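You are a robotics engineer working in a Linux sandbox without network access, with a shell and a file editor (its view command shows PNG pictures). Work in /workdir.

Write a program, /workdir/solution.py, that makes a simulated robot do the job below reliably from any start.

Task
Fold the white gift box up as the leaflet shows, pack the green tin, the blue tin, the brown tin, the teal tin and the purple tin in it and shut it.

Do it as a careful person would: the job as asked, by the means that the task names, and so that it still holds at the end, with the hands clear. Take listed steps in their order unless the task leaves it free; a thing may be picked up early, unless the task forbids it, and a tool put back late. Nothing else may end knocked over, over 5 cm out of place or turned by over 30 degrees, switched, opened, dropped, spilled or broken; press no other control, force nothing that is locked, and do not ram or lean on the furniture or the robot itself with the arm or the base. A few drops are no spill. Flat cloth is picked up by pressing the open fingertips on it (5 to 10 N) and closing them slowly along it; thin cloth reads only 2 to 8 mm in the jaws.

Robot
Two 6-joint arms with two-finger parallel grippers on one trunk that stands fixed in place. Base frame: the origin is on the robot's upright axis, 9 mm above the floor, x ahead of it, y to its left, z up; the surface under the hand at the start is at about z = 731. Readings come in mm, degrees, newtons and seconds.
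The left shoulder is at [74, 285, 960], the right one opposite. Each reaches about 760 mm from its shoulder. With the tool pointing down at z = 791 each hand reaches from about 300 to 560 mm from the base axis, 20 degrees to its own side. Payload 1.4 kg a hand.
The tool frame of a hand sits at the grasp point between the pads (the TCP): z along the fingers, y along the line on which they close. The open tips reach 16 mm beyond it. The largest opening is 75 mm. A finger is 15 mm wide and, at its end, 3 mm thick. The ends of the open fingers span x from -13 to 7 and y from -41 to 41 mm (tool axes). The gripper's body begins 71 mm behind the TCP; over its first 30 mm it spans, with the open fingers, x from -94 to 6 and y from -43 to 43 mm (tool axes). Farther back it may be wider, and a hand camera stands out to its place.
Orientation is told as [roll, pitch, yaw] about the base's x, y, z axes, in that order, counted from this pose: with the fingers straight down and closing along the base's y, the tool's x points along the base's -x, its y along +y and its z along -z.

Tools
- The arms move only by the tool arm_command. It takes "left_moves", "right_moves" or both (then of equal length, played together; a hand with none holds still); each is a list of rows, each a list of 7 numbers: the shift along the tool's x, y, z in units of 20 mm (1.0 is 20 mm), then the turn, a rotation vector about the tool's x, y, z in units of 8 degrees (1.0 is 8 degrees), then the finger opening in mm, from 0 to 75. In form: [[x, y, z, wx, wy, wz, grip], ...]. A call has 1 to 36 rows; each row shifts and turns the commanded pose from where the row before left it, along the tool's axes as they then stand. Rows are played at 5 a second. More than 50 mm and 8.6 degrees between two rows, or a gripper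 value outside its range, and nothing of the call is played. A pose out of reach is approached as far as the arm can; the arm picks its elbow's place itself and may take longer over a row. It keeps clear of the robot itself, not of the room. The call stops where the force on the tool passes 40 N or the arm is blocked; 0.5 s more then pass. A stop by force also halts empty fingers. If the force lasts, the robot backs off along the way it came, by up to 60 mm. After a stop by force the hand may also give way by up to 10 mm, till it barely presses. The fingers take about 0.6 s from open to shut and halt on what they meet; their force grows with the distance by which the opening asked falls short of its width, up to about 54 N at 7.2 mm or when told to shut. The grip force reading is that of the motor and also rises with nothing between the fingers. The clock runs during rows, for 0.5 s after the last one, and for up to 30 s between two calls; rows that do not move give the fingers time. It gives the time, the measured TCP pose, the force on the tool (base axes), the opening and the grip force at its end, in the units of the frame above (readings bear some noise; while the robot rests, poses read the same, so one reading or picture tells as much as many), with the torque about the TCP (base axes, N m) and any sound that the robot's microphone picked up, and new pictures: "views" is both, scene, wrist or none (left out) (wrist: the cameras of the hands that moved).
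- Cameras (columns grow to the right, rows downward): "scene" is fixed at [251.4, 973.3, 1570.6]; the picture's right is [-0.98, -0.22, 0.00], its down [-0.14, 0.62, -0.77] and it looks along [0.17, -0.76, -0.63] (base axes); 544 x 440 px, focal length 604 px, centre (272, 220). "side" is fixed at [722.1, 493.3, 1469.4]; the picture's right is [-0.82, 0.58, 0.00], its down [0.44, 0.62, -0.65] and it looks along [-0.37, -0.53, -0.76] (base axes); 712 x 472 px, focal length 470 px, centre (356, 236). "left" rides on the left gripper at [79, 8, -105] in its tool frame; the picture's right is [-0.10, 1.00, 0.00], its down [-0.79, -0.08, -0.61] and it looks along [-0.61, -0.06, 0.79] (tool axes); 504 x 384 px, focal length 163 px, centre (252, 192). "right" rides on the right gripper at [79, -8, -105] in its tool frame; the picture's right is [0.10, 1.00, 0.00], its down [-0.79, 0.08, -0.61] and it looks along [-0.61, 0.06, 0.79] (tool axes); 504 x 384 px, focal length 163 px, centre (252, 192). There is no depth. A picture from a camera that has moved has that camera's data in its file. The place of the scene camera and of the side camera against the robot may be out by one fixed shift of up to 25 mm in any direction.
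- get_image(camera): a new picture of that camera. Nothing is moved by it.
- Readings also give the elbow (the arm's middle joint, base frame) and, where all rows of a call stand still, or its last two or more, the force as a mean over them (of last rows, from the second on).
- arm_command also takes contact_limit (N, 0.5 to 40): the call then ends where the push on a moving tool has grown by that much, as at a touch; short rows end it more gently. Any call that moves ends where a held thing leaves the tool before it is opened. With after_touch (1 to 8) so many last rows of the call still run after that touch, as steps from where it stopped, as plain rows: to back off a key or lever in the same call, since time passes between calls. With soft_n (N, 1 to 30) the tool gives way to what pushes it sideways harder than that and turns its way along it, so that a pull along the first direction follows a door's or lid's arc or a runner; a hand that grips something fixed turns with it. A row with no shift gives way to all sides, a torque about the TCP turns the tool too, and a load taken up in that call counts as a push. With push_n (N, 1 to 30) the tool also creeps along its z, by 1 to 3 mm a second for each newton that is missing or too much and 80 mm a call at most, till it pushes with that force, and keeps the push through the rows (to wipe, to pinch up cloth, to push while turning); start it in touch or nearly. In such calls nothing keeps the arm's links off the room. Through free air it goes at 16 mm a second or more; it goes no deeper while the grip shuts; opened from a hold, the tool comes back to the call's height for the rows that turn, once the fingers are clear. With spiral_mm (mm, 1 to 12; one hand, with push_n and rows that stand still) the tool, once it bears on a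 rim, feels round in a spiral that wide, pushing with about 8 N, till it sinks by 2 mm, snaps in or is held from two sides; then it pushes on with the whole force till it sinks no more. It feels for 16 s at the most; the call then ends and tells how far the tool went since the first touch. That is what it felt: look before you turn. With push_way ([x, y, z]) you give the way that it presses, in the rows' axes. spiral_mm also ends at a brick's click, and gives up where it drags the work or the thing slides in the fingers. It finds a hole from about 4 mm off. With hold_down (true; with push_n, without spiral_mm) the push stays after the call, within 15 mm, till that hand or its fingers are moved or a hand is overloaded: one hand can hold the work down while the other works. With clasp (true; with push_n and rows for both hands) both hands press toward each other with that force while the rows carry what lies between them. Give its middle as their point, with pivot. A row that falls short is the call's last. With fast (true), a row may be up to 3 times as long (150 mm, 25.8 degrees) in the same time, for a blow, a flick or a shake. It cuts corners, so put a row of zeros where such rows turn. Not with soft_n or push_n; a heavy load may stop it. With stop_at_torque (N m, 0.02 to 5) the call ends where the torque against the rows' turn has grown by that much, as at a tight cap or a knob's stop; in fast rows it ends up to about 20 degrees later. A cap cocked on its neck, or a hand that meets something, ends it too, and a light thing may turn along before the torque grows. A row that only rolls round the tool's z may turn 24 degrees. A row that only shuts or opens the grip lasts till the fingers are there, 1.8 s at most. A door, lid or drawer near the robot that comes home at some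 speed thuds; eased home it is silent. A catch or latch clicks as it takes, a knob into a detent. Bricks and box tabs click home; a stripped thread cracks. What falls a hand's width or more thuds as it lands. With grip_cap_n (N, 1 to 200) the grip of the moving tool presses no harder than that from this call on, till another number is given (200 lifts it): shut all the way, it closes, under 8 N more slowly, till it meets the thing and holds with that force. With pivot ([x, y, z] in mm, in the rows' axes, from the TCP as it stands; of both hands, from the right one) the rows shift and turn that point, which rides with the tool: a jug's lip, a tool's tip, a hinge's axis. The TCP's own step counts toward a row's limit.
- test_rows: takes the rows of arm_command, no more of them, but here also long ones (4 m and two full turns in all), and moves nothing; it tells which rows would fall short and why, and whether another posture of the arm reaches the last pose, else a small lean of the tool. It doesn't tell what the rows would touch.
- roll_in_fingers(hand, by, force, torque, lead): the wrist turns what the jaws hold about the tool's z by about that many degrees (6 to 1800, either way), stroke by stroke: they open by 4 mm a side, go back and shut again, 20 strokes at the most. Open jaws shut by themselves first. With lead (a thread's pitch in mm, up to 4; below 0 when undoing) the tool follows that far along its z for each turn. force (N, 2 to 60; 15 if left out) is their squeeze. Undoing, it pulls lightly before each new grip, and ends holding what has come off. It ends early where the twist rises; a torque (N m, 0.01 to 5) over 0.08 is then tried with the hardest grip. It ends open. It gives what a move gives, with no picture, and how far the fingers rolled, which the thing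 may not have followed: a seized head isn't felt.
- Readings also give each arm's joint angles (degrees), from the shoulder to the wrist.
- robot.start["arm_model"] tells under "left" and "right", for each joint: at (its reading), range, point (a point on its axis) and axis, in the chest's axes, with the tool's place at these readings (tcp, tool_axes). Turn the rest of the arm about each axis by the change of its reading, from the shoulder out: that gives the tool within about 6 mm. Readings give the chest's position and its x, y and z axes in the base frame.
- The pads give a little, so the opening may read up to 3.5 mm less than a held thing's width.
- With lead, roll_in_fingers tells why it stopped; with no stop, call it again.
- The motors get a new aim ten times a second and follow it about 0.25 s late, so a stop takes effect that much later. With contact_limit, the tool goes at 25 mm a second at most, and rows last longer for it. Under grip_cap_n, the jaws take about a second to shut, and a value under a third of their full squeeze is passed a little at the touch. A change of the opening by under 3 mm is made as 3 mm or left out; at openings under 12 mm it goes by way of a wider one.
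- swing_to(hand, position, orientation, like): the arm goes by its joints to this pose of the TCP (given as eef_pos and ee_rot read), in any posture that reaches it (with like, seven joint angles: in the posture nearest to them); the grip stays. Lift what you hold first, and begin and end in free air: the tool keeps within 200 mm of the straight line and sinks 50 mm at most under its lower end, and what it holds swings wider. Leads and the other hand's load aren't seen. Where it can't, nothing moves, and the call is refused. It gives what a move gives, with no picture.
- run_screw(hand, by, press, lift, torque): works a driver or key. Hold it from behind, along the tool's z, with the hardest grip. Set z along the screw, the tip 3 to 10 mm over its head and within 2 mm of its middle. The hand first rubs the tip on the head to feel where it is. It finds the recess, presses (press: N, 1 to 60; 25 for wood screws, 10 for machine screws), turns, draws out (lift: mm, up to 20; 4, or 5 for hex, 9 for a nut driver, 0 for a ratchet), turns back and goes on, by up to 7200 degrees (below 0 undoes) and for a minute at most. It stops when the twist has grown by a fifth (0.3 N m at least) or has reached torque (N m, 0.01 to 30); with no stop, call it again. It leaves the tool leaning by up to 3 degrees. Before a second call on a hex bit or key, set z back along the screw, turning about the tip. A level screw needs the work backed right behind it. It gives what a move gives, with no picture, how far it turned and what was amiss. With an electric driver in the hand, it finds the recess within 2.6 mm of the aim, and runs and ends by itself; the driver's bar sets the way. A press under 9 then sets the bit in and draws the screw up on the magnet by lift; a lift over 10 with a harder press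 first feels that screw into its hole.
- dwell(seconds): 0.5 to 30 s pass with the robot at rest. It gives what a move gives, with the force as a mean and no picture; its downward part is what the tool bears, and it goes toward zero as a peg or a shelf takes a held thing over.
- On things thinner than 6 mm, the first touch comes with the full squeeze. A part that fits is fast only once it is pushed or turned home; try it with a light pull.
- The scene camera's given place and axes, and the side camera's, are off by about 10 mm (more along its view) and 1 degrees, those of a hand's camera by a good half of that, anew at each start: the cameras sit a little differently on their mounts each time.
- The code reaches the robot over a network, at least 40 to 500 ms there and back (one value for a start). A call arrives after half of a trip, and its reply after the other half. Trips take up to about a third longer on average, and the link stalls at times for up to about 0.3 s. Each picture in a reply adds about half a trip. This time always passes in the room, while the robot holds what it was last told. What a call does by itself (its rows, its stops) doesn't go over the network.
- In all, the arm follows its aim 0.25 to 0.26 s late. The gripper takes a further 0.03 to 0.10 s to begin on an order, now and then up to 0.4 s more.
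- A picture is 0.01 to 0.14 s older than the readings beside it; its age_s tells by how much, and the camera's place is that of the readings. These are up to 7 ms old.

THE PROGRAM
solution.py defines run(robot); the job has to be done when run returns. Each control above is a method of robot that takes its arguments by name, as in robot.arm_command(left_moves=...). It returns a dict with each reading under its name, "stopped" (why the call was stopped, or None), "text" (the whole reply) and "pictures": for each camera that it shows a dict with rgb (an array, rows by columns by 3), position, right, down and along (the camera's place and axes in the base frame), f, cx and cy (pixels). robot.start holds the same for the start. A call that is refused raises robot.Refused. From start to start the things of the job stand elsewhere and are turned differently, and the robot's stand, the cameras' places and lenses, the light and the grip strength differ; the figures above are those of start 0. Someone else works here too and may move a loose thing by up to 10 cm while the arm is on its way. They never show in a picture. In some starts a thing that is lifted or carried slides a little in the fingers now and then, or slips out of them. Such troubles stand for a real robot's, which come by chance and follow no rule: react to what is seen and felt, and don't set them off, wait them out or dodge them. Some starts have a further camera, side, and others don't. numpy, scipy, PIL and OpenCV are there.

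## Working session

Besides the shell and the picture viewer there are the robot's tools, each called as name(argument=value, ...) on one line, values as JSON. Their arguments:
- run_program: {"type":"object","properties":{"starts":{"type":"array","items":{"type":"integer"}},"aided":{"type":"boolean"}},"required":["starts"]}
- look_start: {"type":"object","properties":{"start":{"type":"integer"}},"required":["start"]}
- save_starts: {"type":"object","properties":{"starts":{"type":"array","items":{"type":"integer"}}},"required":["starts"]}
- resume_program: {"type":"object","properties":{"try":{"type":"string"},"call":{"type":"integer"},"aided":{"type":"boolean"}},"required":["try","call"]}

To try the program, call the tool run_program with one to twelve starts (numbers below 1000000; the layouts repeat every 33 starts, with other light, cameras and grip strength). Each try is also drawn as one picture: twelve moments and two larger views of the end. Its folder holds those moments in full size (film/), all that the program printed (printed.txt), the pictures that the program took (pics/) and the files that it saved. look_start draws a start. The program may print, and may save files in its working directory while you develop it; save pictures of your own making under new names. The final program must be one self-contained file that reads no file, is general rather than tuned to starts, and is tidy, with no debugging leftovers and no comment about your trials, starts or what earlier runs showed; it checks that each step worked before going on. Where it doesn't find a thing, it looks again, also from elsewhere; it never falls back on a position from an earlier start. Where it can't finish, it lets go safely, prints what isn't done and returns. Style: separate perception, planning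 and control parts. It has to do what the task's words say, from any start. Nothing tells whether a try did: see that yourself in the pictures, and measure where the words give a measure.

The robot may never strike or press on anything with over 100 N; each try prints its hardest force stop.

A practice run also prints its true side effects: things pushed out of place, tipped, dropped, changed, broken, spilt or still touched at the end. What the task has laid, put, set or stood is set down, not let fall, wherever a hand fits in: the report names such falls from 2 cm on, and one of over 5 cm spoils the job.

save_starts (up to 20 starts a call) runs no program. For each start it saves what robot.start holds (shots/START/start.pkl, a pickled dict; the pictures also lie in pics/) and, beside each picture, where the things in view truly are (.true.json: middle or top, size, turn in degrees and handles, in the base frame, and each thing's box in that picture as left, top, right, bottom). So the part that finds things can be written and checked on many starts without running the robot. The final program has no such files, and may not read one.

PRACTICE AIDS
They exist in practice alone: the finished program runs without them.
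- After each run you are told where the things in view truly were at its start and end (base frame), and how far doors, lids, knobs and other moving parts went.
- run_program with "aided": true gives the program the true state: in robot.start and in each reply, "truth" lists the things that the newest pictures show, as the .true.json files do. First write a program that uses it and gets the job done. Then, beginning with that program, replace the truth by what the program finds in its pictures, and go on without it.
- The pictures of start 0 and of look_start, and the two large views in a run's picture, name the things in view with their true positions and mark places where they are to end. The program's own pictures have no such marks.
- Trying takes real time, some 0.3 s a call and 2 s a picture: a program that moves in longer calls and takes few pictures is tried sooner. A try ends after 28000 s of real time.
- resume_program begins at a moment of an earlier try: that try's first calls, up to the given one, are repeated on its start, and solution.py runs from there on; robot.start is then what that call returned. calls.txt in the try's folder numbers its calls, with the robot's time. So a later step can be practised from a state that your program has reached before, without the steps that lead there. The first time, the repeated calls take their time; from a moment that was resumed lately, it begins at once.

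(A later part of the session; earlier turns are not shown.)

```bash
cd /workdir && wc src/*.py exp/harness.py && cat mk.sh && cat src/a_geom.py src/b_arm.py src/c_box.py
```

```text
   117    397   3462 src/a_geom.py
   158   1098   8277 src/b_arm.py
    65    372   3068 src/c_box.py
   448   2811  25303 src/d_see.py
   105    693   5934 src/d_seeb.py
    86    465   4295 src/d_seec.py
   279   1816  16133 src/e_plan.py
   425   3586  25109 src/e_strokes.py
   239   1617  13066 src/e_tsteps.py
   127    684   6781 src/f_ctl.py
   300   1279  13898 src/g_job.py
   113    444   7504 exp/harness.py
  2462  15262 132830 total
cd /workdir; cat src/*.py exp/harness.py > solution.py; echo "$1" >> solution.py; [ -n "$2" ] && cat exp/$2.py >> solution.py; python3 -m py_compile solution.py
import re
from contextlib import suppress
from functools import partial
from itertools import accumulate, compress, product
from types import SimpleNamespace

import cv2
import numpy as np
from scipy import ndimage
from scipy.spatial.transform import Rotation

HANDS = ("left", "right")
EX, EY, EZ = np.eye(3)


# ---------------------------------------------------------------------------
# Geometry
# ---------------------------------------------------------------------------

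def vec(*values):
    return np.array(values, float)


def unit(v):
    v = np.asarray(v, float)
    return v / np.maximum(np.linalg.norm(v, axis=-1, keepdims=True), 1e-12)


def turn(axis, degrees):
    """Rotation matrix about an axis."""
    return Rotation.from_rotvec(unit(axis) * np.radians(degrees)).as_matrix()


def pose(rotation=None, position=(0, 0, 0)):
    result = np.eye(4)
    if rotation is not None:
        result[:3, :3] = rotation
    result[:3, 3] = position
    return result


def twist(values):
    """Pose from a shift (mm) and a rotation vector (degrees)."""
    return pose(Rotation.from_rotvec(np.radians(values[3:])).as_matrix(), values[:3])


def inverse(frame):
    return pose(frame[:3, :3].T, -frame[:3, :3].T @ frame[:3, 3])


def apply(frame, points):
    return np.asarray(points, float) @ frame[:3, :3].T + frame[:3, 3]


def about(point, axis, degrees):
    """Rigid motion that turns about an axis through a point."""
    rotation = turn(axis, degrees)
    return pose(rotation, np.asarray(point, float) - rotation @ point)


def rotation_between(a, b):
    """Rotation vector (degrees, in a's axes) from pose a to pose b."""
    return np.degrees(Rotation.from_matrix(a[:3, :3].T @ b[:3, :3]).as_rotvec())


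def blend(a, b, share):
    rotation = a[:3, :3] @ Rotation.from_rotvec(np.radians(rotation_between(a, b)) * share).as_matrix()
    return pose(rotation, a[:3, 3] + share * (b[:3, 3] - a[:3, 3]))


def heading(degrees):
    angle = np.radians(degrees)
    return np.stack([np.cos(angle), np.sin(angle), 0 * angle], -1)


def square_grid(step, reach):
    span = step * np.arange(-(reach // step), reach // step + 1.0)
    return np.stack(np.meshgrid(span, span, 0.0), -1).reshape(-1, 3)


def sin(degrees):
    return np.sin(np.radians(degrees))


def cos(degrees):
    return np.cos(np.radians(degrees))


def azimuth(v):
    return float(np.degrees(np.arctan2(v[1], v[0])))


def wrap(degrees):
    return (degrees + 180) % 360 - 180


def attitude(facing, pitch=0.0, roll=0.0):
    """Tool axes: fingers down and camera looking toward `facing`, then the
    fingers swung forward by `pitch` and to the hand's left by `roll`."""
    return turn(EZ, facing) @ turn(EX, roll) @ turn(EY, -pitch) @ np.diag([-1.0, 1, -1])


def tool_at(point, rotation, spot=(0, 0, 16)):
    """Tool pose that puts a spot of the hand (tool axes) on a point."""
    return pose(rotation, np.asarray(point, float) - rotation @ np.asarray(spot, float))


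def behind_spheres(rays, centres, radii):
    """Whether unit rays from the origin meet any of the spheres."""
    return (rays @ centres.T > np.sqrt(np.maximum((centres ** 2).sum(1) - radii ** 2, 1))).any(-1)


def steps_between(a, b, millimetres, degrees):
    """How many steps of at most that size lead from one pose to the other."""
    return int(max(1, np.ceil(np.linalg.norm(b[:3, 3] - a[:3, 3]) / millimetres),
                   np.ceil(np.linalg.norm(rotation_between(a, b)) / degrees)))


# ---------------------------------------------------------------------------
# Robot model
# ---------------------------------------------------------------------------

FINGER_END = 17.7
TIPS = (-1, 0, FINGER_END)
OPEN = 75.0


def other_hand(hand):
    return HANDS[hand == "left"]


def finger_spot(side, gap, x=0.0, z=FINGER_END):
    """A point on the pad of the finger on the tool's +y (1) or -y (-1) side."""
    return vec(x, side * gap / 2, z)


class ArmModel:
    """Closed-form kinematics and a hull of spheres for one arm."""

    JOINTS = [0, 1, 3, 4, 5, 6]
    STIFFNESS = np.radians([80, 80, 80, 10, 10, 10])
    FLEX = vec(0.18, 0.035, 0.06, 0.35, 0.45, 0.4)
    FRICTION = vec(0.15, 0.36, 0.24, 0.22, 0.2, 0.16)
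    FINGER_HULL = np.array([
        (1, 1, 10, 5), (0, 2, 1, 7), (-1, 3, -12, 8), (-15, 3, -12, 7), (-1, 6, -27, 9),
        (-16, 6, -27, 9), (-30, 5, -27, 8), (-3, 9, -44, 12), (-24, 9, -44, 12), (-46, 8, -44, 11),
        (-4, 11, -60, 14), (-30, 11, -60, 14), (-55, 11, -58, 13), (-76, 10, -58, 18)], float)
    BODY_HULL = np.array(
        [(x, y, -76, 19) for x in (-12, -45, -78) for y in (-30, 0, 30)]
        + [(-44, 0, z, 32) for z in (-100, -125, -150, -175)] + [(-82, 0, -98, 18)], float)

    def __init__(self, name, start):
        model = start["arm_model"][name]
        at = np.array(model["at"])[self.JOINTS]
        points = np.array(model["point"])[self.JOINTS] + start["chest position"]
        axes = np.array(model["axis"])[self.JOINTS]
        tool = pose(Rotation.from_matrix(np.array(model["tool_axes"]).T).as_matrix(),
                    np.add(model["tcp"], start["chest position"]))
        self.limits = np.array(model["range"])[self.JOINTS]
        self.mirror = np.sign(axes[0, 2])
        self.base = vec(*points[0, :2], points[1, 2])
        out = heading(self.mirror * at[0])
        forearm = points[3] - points[2]
        wrist = points[5] + axes[5] * ((points[4] - points[5]) @ axes[5])
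        self.shoulder = (points[1] - self.base) @ out
        self.upper = np.linalg.norm(points[2] - points[1])
        self.fore = np.linalg.norm(forearm)
        self.crank = at[1] + at[2] - np.degrees(np.arctan2(forearm @ out, forearm[2]))
        self.link = np.linalg.norm(wrist - points[3])
        self.wrist = apply(inverse(tool), wrist)
        self.camera = inverse(tool_reading(start, name)) @ camera_pose(start["pictures"][name])

    @staticmethod
    def _pitched(out, degrees):
        a = np.radians(degrees)[..., None]
        return np.sin(a) * out + np.cos(a) * EZ

    def _plane(self, q1):
        a = np.radians(self.mirror * q1)
        return (np.stack([np.cos(a), np.sin(a), 0 * a], -1), np.stack([-np.sin(a), np.cos(a), 0 * a], -1))

    def chain(self, q):
        """Tool pose, and a point on and the direction of each joint's axis."""
        q = np.asarray(q, float)
        out, across = self._plane(q[..., 0])
        pitch = q[..., 1:4].sum(-1)
        shoulder = self.base + self.shoulder * out
        elbow = shoulder + self.upper * self._pitched(out, q[..., 1])
        knuckle = elbow + self.fore * self._pitched(out, q[..., 1] + q[..., 2] - self.crank)
        along, back = self._pitched(out, pitch), self._pitched(out, pitch + 90)
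        wrist = knuckle + self.link * along
        swing = np.radians(self.mirror * (q[..., 4] - 90))[..., None]
        spin = np.radians(self.mirror * q[..., 5])[..., None]
        z = np.cos(swing) * along - np.sin(swing) * across
        x = np.cos(spin) * back + np.sin(spin) * np.cross(z, back)
        tool = np.zeros(q.shape[:-1] + (4, 4))
        tool[..., :3, :3] = np.stack([x, np.cross(z, x), z], -1)
        tool[..., :3, 3] = wrist - tool[..., :3, :3] @ self.wrist
        tool[..., 3, 3] = 1
        points = np.stack([self.base + 0 * out, shoulder, elbow, knuckle, wrist, wrist], -2)
        axes = np.stack([self.mirror * EZ + 0 * out, across, across, across, self.mirror * back, self.mirror * z], -2)
        return tool, points, axes

    def solve(self, tool):
        """Joint angles for tool poses, and how far (mm or degrees) they stay within reach."""
        wrist = tool[..., :3, 3] + tool[..., :3, :3] @ self.wrist - self.base
        q1 = self.mirror * np.degrees(np.arctan2(wrist[..., 1], wrist[..., 0]))
        out, across = self._plane(q1)
        x, z = tool[..., :3, 0], tool[..., :3, 2]
        q5 = 90 - self.mirror * np.degrees(np.arcsin(np.clip((z * across).sum(-1), -1, 1)))
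        pitch = np.degrees(np.arctan2((z * out).sum(-1), z[..., 2])) % 360
        back = self._pitched(out, pitch + 90)
        q6 = self.mirror * np.degrees(np.arctan2((x * np.cross(z, back)).sum(-1), (x * back).sum(-1)))
        knuckle = wrist - self.link * self._pitched(out, pitch) - self.shoulder * out
        span = np.linalg.norm(knuckle, axis=-1)
        bend = np.arccos(np.clip((span ** 2 - self.upper ** 2 - self.fore ** 2) / (2 * self.upper * self.fore), -1, 1))
        q2 = np.degrees(np.arctan2((knuckle * out).sum(-1), knuckle[..., 2])
                        - np.arctan2(self.fore * np.sin(bend), self.upper + self.fore * np.cos(bend)))
        q3 = np.degrees(bend) + self.crank
        q = np.stack([q1, q2, q3, pitch - q2 - q3, q5, q6], -1)
        margin = np.minimum(q - self.limits[:, 0], self.limits[:, 1] - q).min(-1)
        return q, np.minimum(margin, self.upper + self.fore - span)

    def levers(self, q):
        """Joint torques (N m) for each newton and each N m that the fingertips exert."""
        tool, points, axes = self.chain(q)
        tips = tool[..., None, :3, 3] + FINGER_END * tool[..., None, :3, 2]
        return np.cross(axes, tips - points) / 1000, axes

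    def give(self, q, force, torque):
        """How far (degrees) the joints give way when the fingertips exert a force and a torque."""
        per_force, per_torque = self.levers(q)
        return (per_force @ force + per_torque @ torque) * (1 / self.STIFFNESS + self.FLEX)

    def weight_torques(self, q):
        tool, points, axes = self.chain(q)
        _, shoulder, elbow, knuckle, wrist, _ = np.moveaxis(points, -2, 0)
        masses = [(2, 1.4, (shoulder + elbow) / 2), (3, 1.0, (elbow + knuckle) / 2),
                  (4, 0.5, wrist - 45 * axes[..., 4, :]), (5, 1.0, tool[..., :3, :] @ (-42, 0, -115, 1))]
        return sum(np.cross(centre[..., None, :] - points, axes)[..., 2] * mass * 0.00981 * (np.arange(6) < joints)
                   for joints, mass, centre in masses)

    def hand_hull(self, gap):
        """Spheres (x, y, z, radius) in tool axes: fingers, body and camera."""
        finger = self.FINGER_HULL + (0, gap / 2, 0, 0)
        lens = self.camera[:3, 3] - 12 * self.camera[:3, 2]
        rod = [(x, lens[1] / 2, lens[2], 9) for x in np.arange(-5, lens[0] - 15, 17)]
        return np.vstack([finger, finger * (1, -1, 1, 1), self.BODY_HULL, rod, [(*lens, 19)]])

    def hull(self, tool, gap):
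        """Centres and radii of spheres around the hand (first) and the arm."""
        hand = self.hand_hull(gap)
        _, points, axes = self.chain(self.solve(tool)[0])
        shoulder, elbow, knuckle, wrist = (points[..., i, :] for i in (1, 2, 3, 4))
        ahead = unit(knuckle - elbow)
        lift = np.cross(ahead, axes[..., 1, :])
        motor = -self.mirror * axes[..., 4, :]
        arm = [(wrist + 66 * motor, 41), ((wrist + knuckle) / 2 + 25 * motor, 38),
               (knuckle, 54), (elbow, 55), (elbow + 40 * lift + 31 * ahead, 82)]
        arm += [(knuckle + t * (elbow + 58 * lift - knuckle), max(34, 19 + 45 * t)) for t in np.arange(1, 6) / 6]
        arm += [(shoulder + t * (elbow - shoulder), 44) for t in (0.2, 0.4, 0.6, 0.8)]
        centres = np.einsum("...ij,kj->...ki", tool[..., :3, :3], hand[:, :3]) + tool[..., None, :3, 3]
        return (np.concatenate([centres, np.stack([c for c, _ in arm], -2)], -2),
                np.r_[hand[:, 3], [r for _, r in arm]])


def tool_reading(reply, name):
    rotation = Rotation.from_euler("xyz", reply[name + "_ee_rot"], degrees=True).as_matrix()
    return pose(rotation @ np.diag([-1.0, 1, -1]), reply[name + "_eef_pos"])


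def camera_pose(picture):
    axes = np.column_stack([picture["right"], picture["down"], picture["along"]])
    return pose(Rotation.from_matrix(axes).as_matrix(), picture["position"])


# ---------------------------------------------------------------------------
# Box model.  Box axes: origin on the bench under the middle of the floor,
# y from the front wall toward the lid, z up.
# ---------------------------------------------------------------------------

CARD = 3.0
HALF_WIDTH, HALF_DEPTH, WALL = 91.5, 96.5, 43.0
EAR_HINGE, LID_HINGE, FLAP_HINGE, WING_HINGE = 93.3, 139.5, 322.7, 87.7


class Panel:
    """A stiff piece of the blank. Its outline runs anticlockwise as it lies flat;
    the last edge (last corner to first) is the crease that joins it to its parent."""

    def __init__(self, parent, outline, free_edges):
        self.parent = parent
        self.outline = np.array([(x, y, CARD / 2) for x, y in outline])
        self.free_edges = free_edges
        self.hinge = (self.outline[0] + self.outline[-1]) / 2
        self.axis = unit(self.outline[0] - self.outline[-1])

    def mirrored(self, parent):
        last = len(self.outline) - 2
        return Panel(parent, [(-x, y) for x, y, _ in self.outline[::-1]], [last - i for i in self.free_edges])


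def both_halves(half):
    return half + [(-x, y) for x, y in half[::-1]]


def cut_blank():
    side = Panel("floor", [(91.5, -93.3), (135, -93.3), (135, 93.3), (91.5, 93.3)], [1])
    front_ear = Panel("side+", [(95.2, -93.3), (95.2, -149.3), (123, -149.3), (133.4, -129.5), (133.4, -93.3)], [0, 1, 2, 3])
    back_ear = Panel("side+", [(133.4, 93.3), (133.4, 124), (123.3, 144), (95.2, 144), (95.2, 93.3)], [0, 1, 2, 3])
    wing = Panel("lid", [(87.7, 145), (102, 152.5), (113, 165), (123.3, 184), (123.3, 304), (87.7, 319)], [0, 1, 2, 3, 4])
    return {
        "floor": Panel(None, both_halves([(91.5, -96.5), (91.5, 96.5)]), []),
        "side+": side, "side-": side.mirrored("floor"),
        "front ear+": front_ear, "front ear-": front_ear.mirrored("side-"),
        "back ear+": back_ear, "back ear-": back_ear.mirrored("side-"),
        "front": Panel("floor", both_halves([(-93.3, -96.5), (-93.3, -139.5)]), [0, 2]),
        "rim": Panel("front", both_halves([(-89.5, -139.5), (-89.5, -146.3)]), [0, 2]),
        "inner": Panel("rim", both_halves([(-89.5, -146.3), (-87.3, -187), (-68, -187), (-66, -190.3), (-35, -190.3),
                                           (-33, -187)]), [0, 1, 3, 5, 7, 9, 10]),
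        "back": Panel("floor", both_halves([(91.5, 96.5), (91.5, 139.5)]), [0, 2]),
        "lid": Panel("back", both_halves([(87.7, 139.5), (87.7, 322.7)]), []),
        "wing+": wing, "wing-": wing.mirrored("lid"),
        "flap": Panel("lid", both_halves([(83, 322.7), (71, 358)]), [0, 1, 2]),
    }


PANELS = cut_blank()
CREASES = [name for name in PANELS if name != "floor"]
SLOTS = [(-69, -32, -92.2, -87.8), (32, 69, -92.2, -87.8)]


def panel_frames(angles):
    """Where each panel of the flat blank has gone, given the crease angles."""
    frames = {"floor": np.eye(4)}
    for name in CREASES:
        panel = PANELS[name]
        frames[name] = frames[panel.parent] @ about(panel.hinge, panel.axis, angles.get(name, 0.0))
    return frames
```

```bash
cd /workdir && cat src/d_see.py src/d_seec.py
```

```text
# ---------------------------------------------------------------------------
# Perception
# ---------------------------------------------------------------------------

class View:
    """One picture with its lens and the arm readings that go with it."""

    def __init__(self, name, picture, joints, gaps):
        self.name, self.joints, self.gaps = name, joints, gaps
        self.rgb = np.asarray(picture["rgb"], np.uint8)
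        self.stated = camera_pose(picture)
        self.focal = picture["f"]
        self.centre = vec(picture["cx"], picture["cy"]) - 0.5
        self.grey = cv2.GaussianBlur(self.rgb.astype(np.float32) @ np.float32([0.55, 0.4, 0.05]), (0, 0), 0.7)
        self.slopes = np.dstack(np.gradient(np.log(self.grey + 15))[::-1])
        self.colour = cv2.GaussianBlur(self.rgb.astype(np.float32), (0, 0), 1.0) + 5
        self.paleness = np.log(self.grey + 15) / 2 - 3 * coolness(self.colour)

    def edge_strength(self, pixels, normals, reach):
        """0 to 1: how plainly an edge with that normal runs within `reach` of each pixel."""
        if not len(pixels):
            return np.zeros(0)
        offsets = np.arange(-reach - 1, reach + 2)
        slopes = sample(self.slopes, pixels[:, None] + offsets[:, None] * normals[:, None])
        across = np.abs((slopes * normals[:, None]).sum(-1))
        along = np.abs((slopes * (normals[:, None, ::-1] * (1, -1))).sum(-1))
        plain = np.maximum(0, across - 2 * along) ** 2
        return (plain / (plain + 0.02 ** 2) * (1 - 0.5 * (offsets / (reach + 1)) ** 2)).max(1)

    def project(self, points):
        return self.centre + self.focal * points[..., :2] / np.maximum(points[..., 2:], 1.0)

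    def rays(self, pixels):
        flat = (np.asarray(pixels, float) - self.centre) / self.focal
        return np.concatenate([flat, np.ones_like(flat[..., :1])], -1)

    def shows(self, points, border=3):
        pixels = self.project(points)
        size = self.grey.shape[::-1]
        return (points[..., 2] > 15) & ((pixels > border) & (pixels < np.subtract(size, border + 1))).all(-1)

    def normal_rates(self, points, normals):
        """Pixels moved along each picture normal per mm that a point moves (camera axes)."""
        depth = points[:, 2:]
        return self.focal / depth * np.c_[normals, -(normals * points[:, :2] / depth).sum(1)]


def coolness(colours):
    """Above zero for the blue and green of the bench tops, about zero for card."""
    cool, red = colours[..., 1:].max(-1), colours[..., 0]
    return (cool - red) / (cool + red)


def masked(image, hidden):
    """The image with no value where it is hidden, nor from its border on."""
    return np.pad(np.where(hidden, np.nan, image)[1:-1, 1:-1], 1, constant_values=np.nan).astype(np.float32)


def sample(image, pixels):
    count = pixels.size // 2
    rows = np.resize(np.clip(pixels, -1e4, 1e4).astype(np.float32), (count // 512 + 1, 512, 2))
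    values = cv2.remap(image, rows, None, cv2.INTER_LINEAR, borderMode=cv2.BORDER_REPLICATE)
    return values.reshape(-1, *image.shape[2:])[:count].reshape(pixels.shape[:-1] + image.shape[2:])


def nearest_steps(grey, pixels, normals, spread, either_way):
    """Offset along each normal of the likeliest step from bright to dark, and its contrast."""
    reach = int(min(30, np.ceil(2.5 * spread.max()))) + 2
    offsets = np.arange(-reach - 2, reach + 3)
    along = np.c_[-normals[:, 1], normals[:, 0]][:, None]
    line = pixels[:, None] + offsets[:, None] * normals[:, None]
    profile = sum(sample(grey, line + shift * along) for shift in (-1.5, 0, 1.5)) / 3
    drop = profile[:, :-2] - profile[:, 2:]
    drop = np.where(either_way[:, None], np.abs(drop), drop)
    before, here, after = drop[:, :-2], drop[:, 1:-1], drop[:, 2:]
    contrast = np.maximum(here, 0) / (np.maximum(profile[:, :-4], profile[:, 4:]) + 15)
    merit = np.sqrt(np.minimum(contrast, 0.3)) * np.exp(-0.5 * (offsets[2:-2] / (1.5 * spread[:, None] + 1)) ** 2)
    rows, best = np.arange(len(pixels)), np.argmax(merit * (here >= before) * (here >= after), 1)
    a, b, c = before[rows, best], here[rows, best], after[rows, best]
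    return offsets[best + 2] + np.clip(0.5 * (a - c) / (a - 2 * b + c - 1e-6), -1, 1), contrast[rows, best]


def robust_step(rates, misses, weights, tolerance, prior_information, current):
    """One Gauss-Newton step that lets outliers fade; gives the step and the information."""
    step = np.zeros(len(current))
    for widen in (2.0, 1.4, 1.0, 1.0):
        fade = 1 / (1 + ((misses - rates @ step) / (widen * tolerance)) ** 2) ** 2
        weighted = rates.T * (weights * fade)
        information = weighted @ rates + prior_information
        step = np.linalg.solve(information, weighted @ misses - prior_information @ current)
    return step, information


class BoxEdges:
    """Points along the cut edges and creases of the blank, and which of them a camera sees."""

    SPACING, GRID, CORNER = 5.0, 2.0, vec(-140, -195)

    def __init__(self):
        self.names = list(PANELS)
        rows = []
        for index, panel in enumerate(PANELS.values()):
            for edge in panel.free_edges:
                rows += self._along(panel.outline[edge], panel.outline[edge + 1], index, False)
            if panel.parent:
                rows += self._along(panel.outline[-1], panel.outline[0], index, True)
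        for x0, x1, y0, y1 in SLOTS:
            rows += self._along(vec(x1 - 2, y0, CARD / 2), vec(x0 + 2, y0, CARD / 2), 0, False)
            rows += self._along(vec(x0 + 2, y1, CARD / 2), vec(x1 - 2, y1, CARD / 2), 0, False)
        self.points, self.outward, self.panel, self.crease = (np.array(column) for column in zip(*rows))
        self.parent = np.array([self.names.index(p.parent or "floor") for p in PANELS.values()])
        self.carries = np.eye(len(self.names), dtype=bool)
        for index in range(1, len(self.names)):
            self.carries[index] |= self.carries[self.parent[index]]
        self.labels = np.full((int(560 * self.GRID), int(280 * self.GRID)), 255, np.uint8)
        for index, panel in enumerate(PANELS.values()):
            cv2.fillPoly(self.labels, [self._cells(panel.outline)], index)
        for x0, x1, y0, y1 in SLOTS:
            cv2.fillPoly(self.labels, [self._cells(np.array([(x0, y0), (x1, y0), (x1, y1), (x0, y1)]))], 255)

    def _along(self, a, b, index, crease):
        count = max(1, round(np.linalg.norm(b - a) / self.SPACING))
        return [(a + (k + 0.5) / count * (b - a), np.cross(unit(b - a), EZ), index, crease) for k in range(count)]

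    def _cells(self, points):
        cells = np.round((points[..., :2] - self.CORNER) * self.GRID)
        return np.clip(cells, 0, np.subtract(self.labels.shape[::-1], 1)).astype(np.int32)

    def hanging_on(self, creases):
        return self.carries[self.panel][:, [self.names.index(name) for name in creases]].any(1)

    def covers(self, points):
        """Whether points (box axes) lie under the flat blank."""
        cells = self._cells(points)
        return self.labels[cells[..., 1], cells[..., 0]] < 255

    def hits(self, frames, eye, points):
        """For each panel and ray from the eye through a point: how far behind the point they meet."""
        rays = unit(points - eye)
        origins = np.einsum("pji,pj->pi", frames[:, :3, :3], eye - frames[:, :3, 3])
        local = rays @ frames[:, :3, :3]
        depth = (CARD / 2 - origins[:, 2:]) / np.where(np.abs(local[..., 2]) < 1e-6, 1e-6, local[..., 2])
        cells = self._cells(origins[:, None] + depth[..., None] * local)
        met = (self.labels[cells[..., 1], cells[..., 0]] == np.arange(len(frames))[:, None]) & (depth > 0)
        return np.where(met, depth - np.linalg.norm(points - eye, axis=1), np.inf)

    def visible(self, frames, eye, chosen=slice(None)):
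        """Index, place and outward direction of the points in sight; the card's half thickness
        as a vector where its cut face shows; and whether more card lies behind them."""
        index = np.arange(len(self.points))[chosen]
        panel, crease = self.panel[index], self.crease[index]
        own, parent = frames[panel], frames[self.parent[panel]]
        points = np.einsum("nij,nj->ni", own[:, :3, :3], self.points[index]) + own[:, :3, 3]
        outward = np.einsum("nij,nj->ni", own[:, :3, :3], self.outward[index])
        face, parent_face = own[:, :3, 2], parent[:, :3, 2]
        to_eye = unit(eye - points)
        facing, parent_facing = (face * to_eye).sum(1), (parent_face * to_eye).sum(1)
        aside = unit(np.cross(np.cross(face, outward), to_eye))
        aside *= np.sign((aside * outward).sum(1))[:, None]
        cut_shows = ((outward * to_eye).sum(1) > 0) & ~crease
        ridge = crease & (facing * parent_facing < 0)
        near = np.sign(facing)[:, None] * face * CARD / 2
        bend = (face * parent_face).sum(1)
        corner = (near + np.sign(parent_facing)[:, None] * parent_face * CARD / 2) / np.maximum(1 + bend, 0.7)[:, None]
        points = points + np.where(ridge[:, None], aside * CARD * 0.43,
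                                   np.where(crease[:, None], corner, near * ~cut_shows[:, None]))
        depth = self.hits(frames, eye, points + aside * np.where(cut_shows, 2.5, 1.2)[:, None])
        columns = np.arange(len(index))
        depth[panel, columns] = np.inf
        depth[self.parent[panel[crease]], columns[crease]] = np.inf
        depth = depth.min(0)
        keep = (depth > np.where(crease, -1, 4)) & ~(crease & (bend > 0.9))
        on_card = np.isfinite(depth) | (crease & ~ridge)
        return index[keep], points[keep], aside[keep], (near * cut_shows[:, None])[keep], on_card[keep]


class Estimator:
    """A Kalman filter over the box's place and creases and the errors of the arms and cameras,
    fed by the edges of the box in the pictures."""

    PLAY = vec(0.2, 0.15, 0.25, 0.6, 0.5, 0.4)
    ROCK = vec(0.3, 0.15, 0.15)
    FINGER_OUTLINE = np.array([(7.1, 23.4, -57), (7, 21.6, -49.2), (6.6, 6.4, -12), (6.3, 1.8, 14.6),
                               (6.3, 0, 14.6), (-7.6, 0, 14.6), (-17.6, 0, 4), (-39.4, 0, -30)])

    def __init__(self, arms):
        self.arms, self.edges = arms, BoxEdges()
        self.blocks, means, spreads = {}, [], []
        parts = [("place", np.zeros(4), np.ones(4)), ("rock", np.zeros(3), self.ROCK),
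                 ("angles", np.zeros(len(CREASES)), np.full(len(CREASES), 0.05))]
        for name in HANDS:
            parts += [((name, "offset"), np.zeros(6), vec(1.3, 0.8, 0.9, 2.3, 2.3, 1.5)),
                      ((name, "sag"), vec(0, 0.03, 0.15, 0.3, 0.3, 0), vec(0.01, 0.06, 0.15, 0.3, 0.4, 0.01)),
                      ((name, "play"), np.zeros(6), self.PLAY),
                      ((name, "slack"), np.zeros(3), np.full(3, 2.0)),
                      ((name, "mount"), np.zeros(6), vec(3, 3, 6, 0.45, 0.45, 0.45))]
        parts += [((name, "mount"), np.zeros(6), vec(13, 13, 18, 0.8, 0.8, 0.8)) for name in ("scene", "side")]
        for key, mean, spread in parts:
            self.blocks[key] = np.arange(len(means), len(means) + len(mean))
            means += list(mean)
            spreads += list(spread)
        self.state, self.covariance = np.array(means), np.diag(np.square(spreads))
        self.clutter = np.zeros((0, 4))

    def part(self, key, state=None):
        return (self.state if state is None else state)[self.blocks[key]]

    def reset(self, indices, values, spreads):
        self.covariance[indices, :] = self.covariance[:, indices] = 0
        self.covariance[indices, indices] = np.square(spreads)
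        self.state[indices] = values

    def box(self, state=None):
        """The box's axes as it lies flat on the bench."""
        x, y, z, yaw = self.part("place", state)
        return pose(turn(EZ, yaw), (x, y, z))

    def angles(self):
        return dict(zip(CREASES, self.part("angles")))

    def angle_spread(self, name):
        index = self.blocks["angles"][CREASES.index(name)]
        return np.sqrt(self.covariance[index, index])

    def expect_angle(self, name, degrees, spread):
        self.reset(self.blocks["angles"][CREASES.index(name)], degrees, spread)

    def expect_shift(self, millimetres, degrees, box=None):
        indices = self.blocks["place"][[0, 1, 3]]
        self.covariance[indices, indices] += np.square([millimetres, millimetres, degrees])
        if box is not None:
            self.state[indices] = box[0, 3], box[1, 3], azimuth(box[:3, 0])

    def arm_moved(self, name, joint_travel):
        indices = self.blocks[name, "play"]
        kept = 0.9 * np.exp(-joint_travel / 40)
        self.state[indices] *= kept
        self.covariance[indices, :] *= kept
        self.covariance[:, indices] *= kept
        self.covariance[indices, indices] += (1 - kept ** 2) * self.PLAY ** 2

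    def joint_error(self, name, joints, state=None):
        return (self.part((name, "offset"), state) + self.part((name, "play"), state)
                + self.part((name, "sag"), state) * self.arms[name].weight_torques(joints))

    def tool(self, name, joints, state=None):
        """Where a tool truly is at these joint readings."""
        tool = self.arms[name].chain(joints + self.joint_error(name, joints, state))[0]
        return tool @ pose(None, self.part((name, "slack"), state))

    def readings_for(self, name, tool):
        """The joint readings at which a tool truly stands at this pose."""
        joints = self.arms[name].solve(tool @ pose(None, -self.part((name, "slack"))))[0]
        return joints - self.joint_error(name, joints)

    def mount(self, name, state=None):
        return self.arms[name].camera @ twist(self.part((name, "mount"), state))

    def camera(self, view, state=None):
        if view.name in HANDS:
            return self.tool(view.name, view.joints[view.name], state) @ self.mount(view.name, state)
        return view.stated @ twist(self.part((view.name, "mount"), state))

    def _camera_in_box(self, view, state=None):
        return inverse(self.box(state) @ twist(np.r_[0, 0, self.part("rock", state), 0])) @ self.camera(view, state)

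    def hidden(self, view, by_tins=True):
        """Mask of the pixels that the robot or a tin covers."""
        mask = np.zeros(view.grey.shape, np.uint8)
        to_camera = inverse(self.camera(view))
        spheres = [self.clutter] * by_tins
        for name in HANDS:
            if name == view.name:
                mask |= self._own_hand(view)
            else:
                centres, radii = self.arms[name].hull(self.tool(name, view.joints[name]), view.gaps[name])
                spheres.append(np.c_[centres, radii + 5])
        spheres = np.vstack(spheres)
        centres = apply(to_camera, spheres[:, :3])
        rows, columns = mask.shape
        rays = unit(view.rays(np.stack(np.meshgrid(np.arange(2, columns, 4), np.arange(2, rows, 4)), -1)))
        covered = behind_spheres(rays, centres, spheres[:, 3]).astype(np.uint8)
        return mask | cv2.resize(covered, (columns, rows), interpolation=cv2.INTER_NEAREST)

    def _own_hand(self, view):
        mask = np.zeros(view.grey.shape, np.uint8)
        opening = (0, view.gaps[view.name] / 2, 0)
        tip = np.array([(7, 0, 16), (-8, 0, 16), (7, 2, 16), (7, 7, -12), (7, 0, -12), (-30, 0, -12)]) + opening
        root = np.array([(7, 7, -12), (-30, 0, -12), (7, 23, -49), (7, 25, -62), (7, 0, -62),
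                         (-85, 0, -52), (-85, 24, -66)]) + opening
        body = np.array([(x, y, z) for x in (7, -94) for y in (-45, 45) for z in (-58, -85)]
                        + [(-15, y, -150) for y in (-30, 30)])
        for piece in (tip, root, tip * (1, -1, 1), root * (1, -1, 1), body):
            pixels = view.project(apply(inverse(self.mount(view.name)), piece))
            cv2.fillConvexPoly(mask, cv2.convexHull(pixels.astype(np.int32)), 1)
        return cv2.dilate(mask, np.ones((9, 9), np.uint8))

    def see_fingers(self, view):
        """Find how a hand's camera sits on its mount from the outline of its fingers."""
        points, along = [], []
        for edge, count in enumerate((5, 12, 12, 2, 0, 6, 8)):
            a, b = self.FINGER_OUTLINE[edge:edge + 2] + (0, view.gaps[view.name] / 2, 0)
            points += [a + (k + 0.5) / count * (b - a) for k in range(count)]
            along += [unit(b - a)] * count
        points = np.vstack([points, np.multiply(points, (1, -1, 1))])
        along = np.vstack([along, np.multiply(along, (-1, 1, -1))])
        indices = self.blocks[view.name, "mount"]
        prior = self.covariance[np.ix_(indices, indices)] + np.diag(np.square([0.2, 0.2, 0.4, 0.03, 0.03, 0.1]))
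        change = np.zeros(6)
        for spread in (6, 4, 3, 2, 1.2, 0.8, 0.6):
            to_camera = inverse(self.mount(view.name) @ twist(change))
            local = apply(to_camera, points)
            pixels = view.project(local)
            normals = unit(view.project(apply(to_camera, points + 0.1 * along)) - pixels)[:, ::-1] * (1, -1)
            misses, contrast = nearest_steps(view.grey, pixels, normals, np.full(len(pixels), spread),
                                             np.zeros(len(pixels), bool))
            rate = view.normal_rates(local, normals)
            step, information = robust_step(-np.c_[rate, np.radians(np.cross(local, rate))], misses,
                                            (contrast > 0.08) / spread ** 2, spread, np.linalg.inv(prior), change)
            change += step
        quality = np.mean((np.abs(misses) < 1) & (contrast > 0.08))
        if quality > 0.6:
            self._absorb(np.eye(len(self.state))[indices], prior, change, information)
        return quality

    def feel(self, name, joints, spot, height):
        """Take in that the fingertip at a spot of a hand bears on something of that height; gives how far off that was."""
        corners = [(x, spot[1] + y, FINGER_END) for x in (-7.5, 7.5) for y in (-2, 2)]

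        def above(state):
            return apply(inverse(self.box(state)) @ self.tool(name, joints, state), corners)[:, 2].min() - height

        miss, noise = above(self.state), 0.7 ** 2
        rates = np.array([[above(self.state + 0.01 * row) - miss for row in np.eye(len(self.state))]]) / 0.01
        prior = rates @ self.covariance @ rates.T
        if abs(miss) < 13:
            self._absorb(rates, prior, -miss * prior[0] / (prior[0] + noise), 1 / prior + 1 / noise)
        return miss

    def _absorb(self, rates, prior, change, information):
        gain = self.covariance @ rates.T @ np.linalg.inv(prior)
        self.state += gain @ change
        self.covariance -= gain @ (prior - np.linalg.inv(information)) @ gain.T
        self.covariance = (self.covariance + self.covariance.T) / 2

    def _view_rates(self, view, camera):
        """How the camera's pose against the box, and the creases, follow from the state."""
        rates = np.zeros((6 + len(CREASES), len(self.state)))
        rates[6:, self.blocks["angles"]] = np.eye(len(CREASES))
        for key, indices in self.blocks.items():
            if key in ("place", "rock") or key[0] == view.name:
                for index in indices:
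                    state = self.state.copy()
                    state[index] += 0.01
                    moved = self._camera_in_box(view, state)
                    rates[:6, index] = np.r_[apply(inverse(camera), moved[:3, 3]), rotation_between(camera, moved)] / 0.01
        return rates

    def _outline(self, view, hidden, camera, angles, chosen=slice(None)):
        """The box's edge points in a picture, as the model has them."""
        frames = np.array(list(panel_frames(dict(zip(CREASES, angles))).values()))
        index, points, aside, thickness, on_card = self.edges.visible(frames, camera[:3, 3], chosen)
        to_camera = inverse(camera)
        keep = view.shows(apply(to_camera, points))
        cells = np.round(view.project(apply(to_camera, points[keep]))).astype(int)
        keep[keep] = hidden[cells[:, 1], cells[:, 0]] == 0
        local = apply(to_camera, points[keep])
        normals = unit((aside[keep] @ camera[:3, :3])[:, :2])
        rate = view.normal_rates(local, normals)
        return SimpleNamespace(frames=frames, panel=self.edges.panel[index[keep]], points=points[keep], local=local,
                               pixels=view.project(local), normals=normals, rate=rate, on_card=on_card[keep],
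                               crease=self.edges.crease[index[keep]],
                               band=np.abs((rate * (thickness[keep] @ camera[:3, :3])).sum(1)))

    def _outline_rates(self, outline, camera):
        columns = [-outline.rate, -np.radians(np.cross(outline.local, outline.rate))]
        rate = outline.rate @ camera[:3, :3].T
        for index, name in enumerate(CREASES, 1):
            frame, panel = outline.frames[index], PANELS[name]
            motion = np.cross(frame[:3, :3] @ panel.axis, outline.points - apply(frame, panel.hinge))
            columns.append(np.radians((motion * rate).sum(1)) * self.edges.carries[outline.panel, index])
        return np.column_stack(columns)

    def rate_angles(self, view, trials):
        """How well a picture bears out each trial, a dict of angles for some of the creases."""
        hidden, camera, angles, chosen = self.hidden(view), view.in_box, self.angles(), self.edges.hanging_on(trials[0])
        scores = []
        for trial in trials:
            outline = self._outline(view, hidden, camera, {**angles, **trial}.values(), chosen)
            strength = view.edge_strength(outline.pixels, outline.normals, 2)
            scores.append(np.sum((strength - 0.4) * np.where(outline.crease, 0.4, 1)))
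        return np.array(scores)

    def search(self, view, millimetres, degrees, without=()):
        """The slide of the box over the bench that best fits its silhouette to a picture, and how well."""
        camera, hidden = self._camera_in_box(view), self.hidden(view)
        frames = np.array(list(panel_frames(self.angles()).values()))
        _, points, aside, _, on_card = self.edges.visible(frames, camera[:3, 3], ~self.edges.hanging_on(without))
        points, aside = points[~on_card][::2], aside[~on_card][::2]
        if len(points) < 10:
            return 0.0, np.eye(4)
        paleness = masked(view.paleness, hidden)
        best = (0.0, np.eye(4))
        for step, reach, swing in ((12, millimetres, degrees), (4, 16, 4)):
            pairs = np.array([points - step * aside, points + step * aside])
            shifts = square_grid(step, reach)
            around, best = best[1], (-1.0, best[1])
            for yaw in np.arange(-swing, swing + 0.1, step / 4):
                to_camera = inverse(camera) @ around
                local = apply(to_camera @ pose(turn(EZ, yaw)), pairs) + (shifts @ to_camera[:3, :3].T)[:, None, None]
                values = sample(paleness, view.project(local.astype(np.float32)))
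                scores = np.nansum(np.clip((values[:, 0] - values[:, 1]) / 0.5, 0, 1) - 0.35, 1) / len(points)
                if scores.max() > best[0]:
                    best = (scores.max(), around @ pose(turn(EZ, yaw), shifts[scores.argmax()]))
        return best

    def see_box(self, view, slide=None, without=()):
        """Fit the box, but for what hangs on some creases, to a picture and take the result in, beginning
        where a search has found it if there was one. Gives the share of edges that fit."""
        hidden, start = self.hidden(view), self._camera_in_box(view)
        view.in_box, rates = start, self._view_rates(view, start)
        noise = np.r_[0.4, 0.4, 0.6, 0.1, 0.1, 0.1, np.minimum(1.0, [self.angle_spread(n) for n in CREASES])]
        prior = rates @ self.covariance @ rates.T + np.diag(noise ** 2)
        first = start if slide is None else inverse(slide) @ start
        change = np.r_[apply(inverse(start), first[:3, 3]), rotation_between(start, first), np.zeros(len(CREASES))]
        for narrowing in (1.0, 0.7, 0.45, 0.28, 0.15, 0.07, 0.03, 0.0):
            camera = start @ twist(change[:6])
            outline = self._outline(view, hidden, camera, self.part("angles") + change[6:], ~self.edges.hanging_on(without))
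            if len(outline.pixels) < 25:
                return 0.0
            slopes = self._outline_rates(outline, camera)
            spread = narrowing * np.minimum(np.sqrt(((slopes @ prior) * slopes).sum(1)), 14 if slide is None else 5)
            spread += 0.6 + 0.4 * outline.band
            misses, contrast = nearest_steps(view.grey, outline.pixels, outline.normals, spread, outline.on_card)
            misses -= 0.6 * np.clip(misses, -outline.band, outline.band)
            trust = np.clip(contrast / np.where(outline.on_card, 0.06, 0.12) - 0.3, 0, 1) / (1 + outline.on_card)
            step, information = robust_step(slopes, misses, 0.5 * trust / spread ** 2, spread,
                                            np.linalg.inv(prior), change)
            change += step
        fits = (np.abs(misses) < 1.2 + 0.4 * outline.band) & (trust > 0.1)
        quality = np.average(fits, weights=np.where(outline.on_card, 0.2, 1))
        self.last = (view, hidden, outline, fits)  # DEV
        if quality > 0.45:
            self._absorb(rates, prior, change, information)
            view.in_box = start @ twist(change[:6])
        return quality



class Scene:
    """What is known of the box, the tins and the bench, kept up to date from pictures."""

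    def __init__(self, estimator):
        self.estimator, self.bench, self.surveyed = estimator, None, []
        self.loose, self.packed, self.setbacks = {}, {}, []

    def tins(self, without=()):
        """Where the tins' feet are, in base axes."""
        packed = {colour: apply(self.estimator.box(), spot) for colour, spot in self.packed.items()}
        return [place for colour, place in {**self.loose, **packed}.items() if colour not in without]

    def find_blank(self, views):
        """Search the whole bench for the flat blank; says whether it was there."""
        estimator = self.estimator
        estimator.reset(estimator.blocks["place"], (400, 100, 740, 0), (1, 1, 10, 1))
        score, slide = max((estimator.search(view, 290, 180) for view in views), key=lambda found: found[0])
        estimator.expect_shift(30, 6, estimator.box() @ slide)
        return score > 0.14

    def survey(self, views):
        """Take in pictures of the flat blank, and draw up the bench and the tins from all so far."""
        estimator = self.estimator
        for view in sorted(views, key=lambda view: -estimator.search(view, 72, 12)[0]):
            if view.name in HANDS:
                estimator.see_fingers(view)
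            score, slide = estimator.search(view, 72, 12)
            if score > 0.06 and estimator.see_box(view, slide) > 0.6:
                self.surveyed.append(view)
        self.loose = find_tins(estimator, self.surveyed, TIN_HUES, self._everywhere())
        self.bench = Bench(estimator, self.surveyed, self.loose.values())

    def follow_box(self, view, without=()):
        """Take in a picture of the box, which may have been moved; gives the share of edges that fit."""
        estimator = self.estimator
        estimator.clutter = tin_spheres(self.tins())
        estimator.expect_shift(1.5, 0.7)
        here, (there, slide) = estimator.search(view, 0, 0, without)[0], estimator.search(view, 120, 45, without)
        if there > max(0.25, here + 0.12):
            estimator.expect_shift(25, 6, estimator.box() @ slide)
        return estimator.see_box(view, without=without)

    def read_angles(self, views, trials):
        """Take the trial that pictures already followed bear out best."""
        scores = sum(self.estimator.rate_angles(view, trials) for view in views)
        for name, angle in trials[scores.argmax()].items():
            self.estimator.expect_angle(name, angle, 3)

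    def follow_tins(self, views):
        """Look for the loose tins that aren't where they were, and for those that are missing."""
        for colour in TIN_HUES:
            if colour in self.loose:
                if all(find_tin(self.estimator, view, colour, self.loose[colour], 16)[1] < 0.6 for view in views):
                    self.sight_tin(views, colour, self.loose[colour] + square_grid(5, 135))
            elif colour not in self.packed:
                self.sight_tin(views, colour, self._everywhere())

    def sight_tin(self, views, colour, feet):
        """Look for a tin at the places of a square grid and note where it is; says whether it was seen."""
        vacant = self.bench.inset(feet) > 15
        for other in self.tins([colour]):
            vacant &= np.linalg.norm(feet - other, axis=1) > 1.4 * TIN_RADIUS
        found = find_tins(self.estimator, views, [colour], feet, vacant, 0.62)
        if found:
            self.note_tin(colour, found[colour])
        return bool(found)

    def note_tin(self, colour, place):
        """A tin counts as packed on one of the floor's spots, as loose elsewhere, and as missing with no place."""
        self.loose.pop(colour, None)
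        self.packed.pop(colour, None)
        if place is not None:
            inside = apply(inverse(self.estimator.box()), place)
            if np.linalg.norm(TIN_SPOTS - inside, axis=1).min() < 11:
                self.packed[colour] = inside
            else:
                self.loose[colour] = place

    def _everywhere(self):
        return apply(self.estimator.box(), (60, -100, 0)) + square_grid(5, 460)


def tin_spheres(feet):
    return np.array([(*(foot + TIN_HEIGHT / 2 * EZ), TIN_RADIUS + 4) for foot in feet]).reshape(-1, 4)
```

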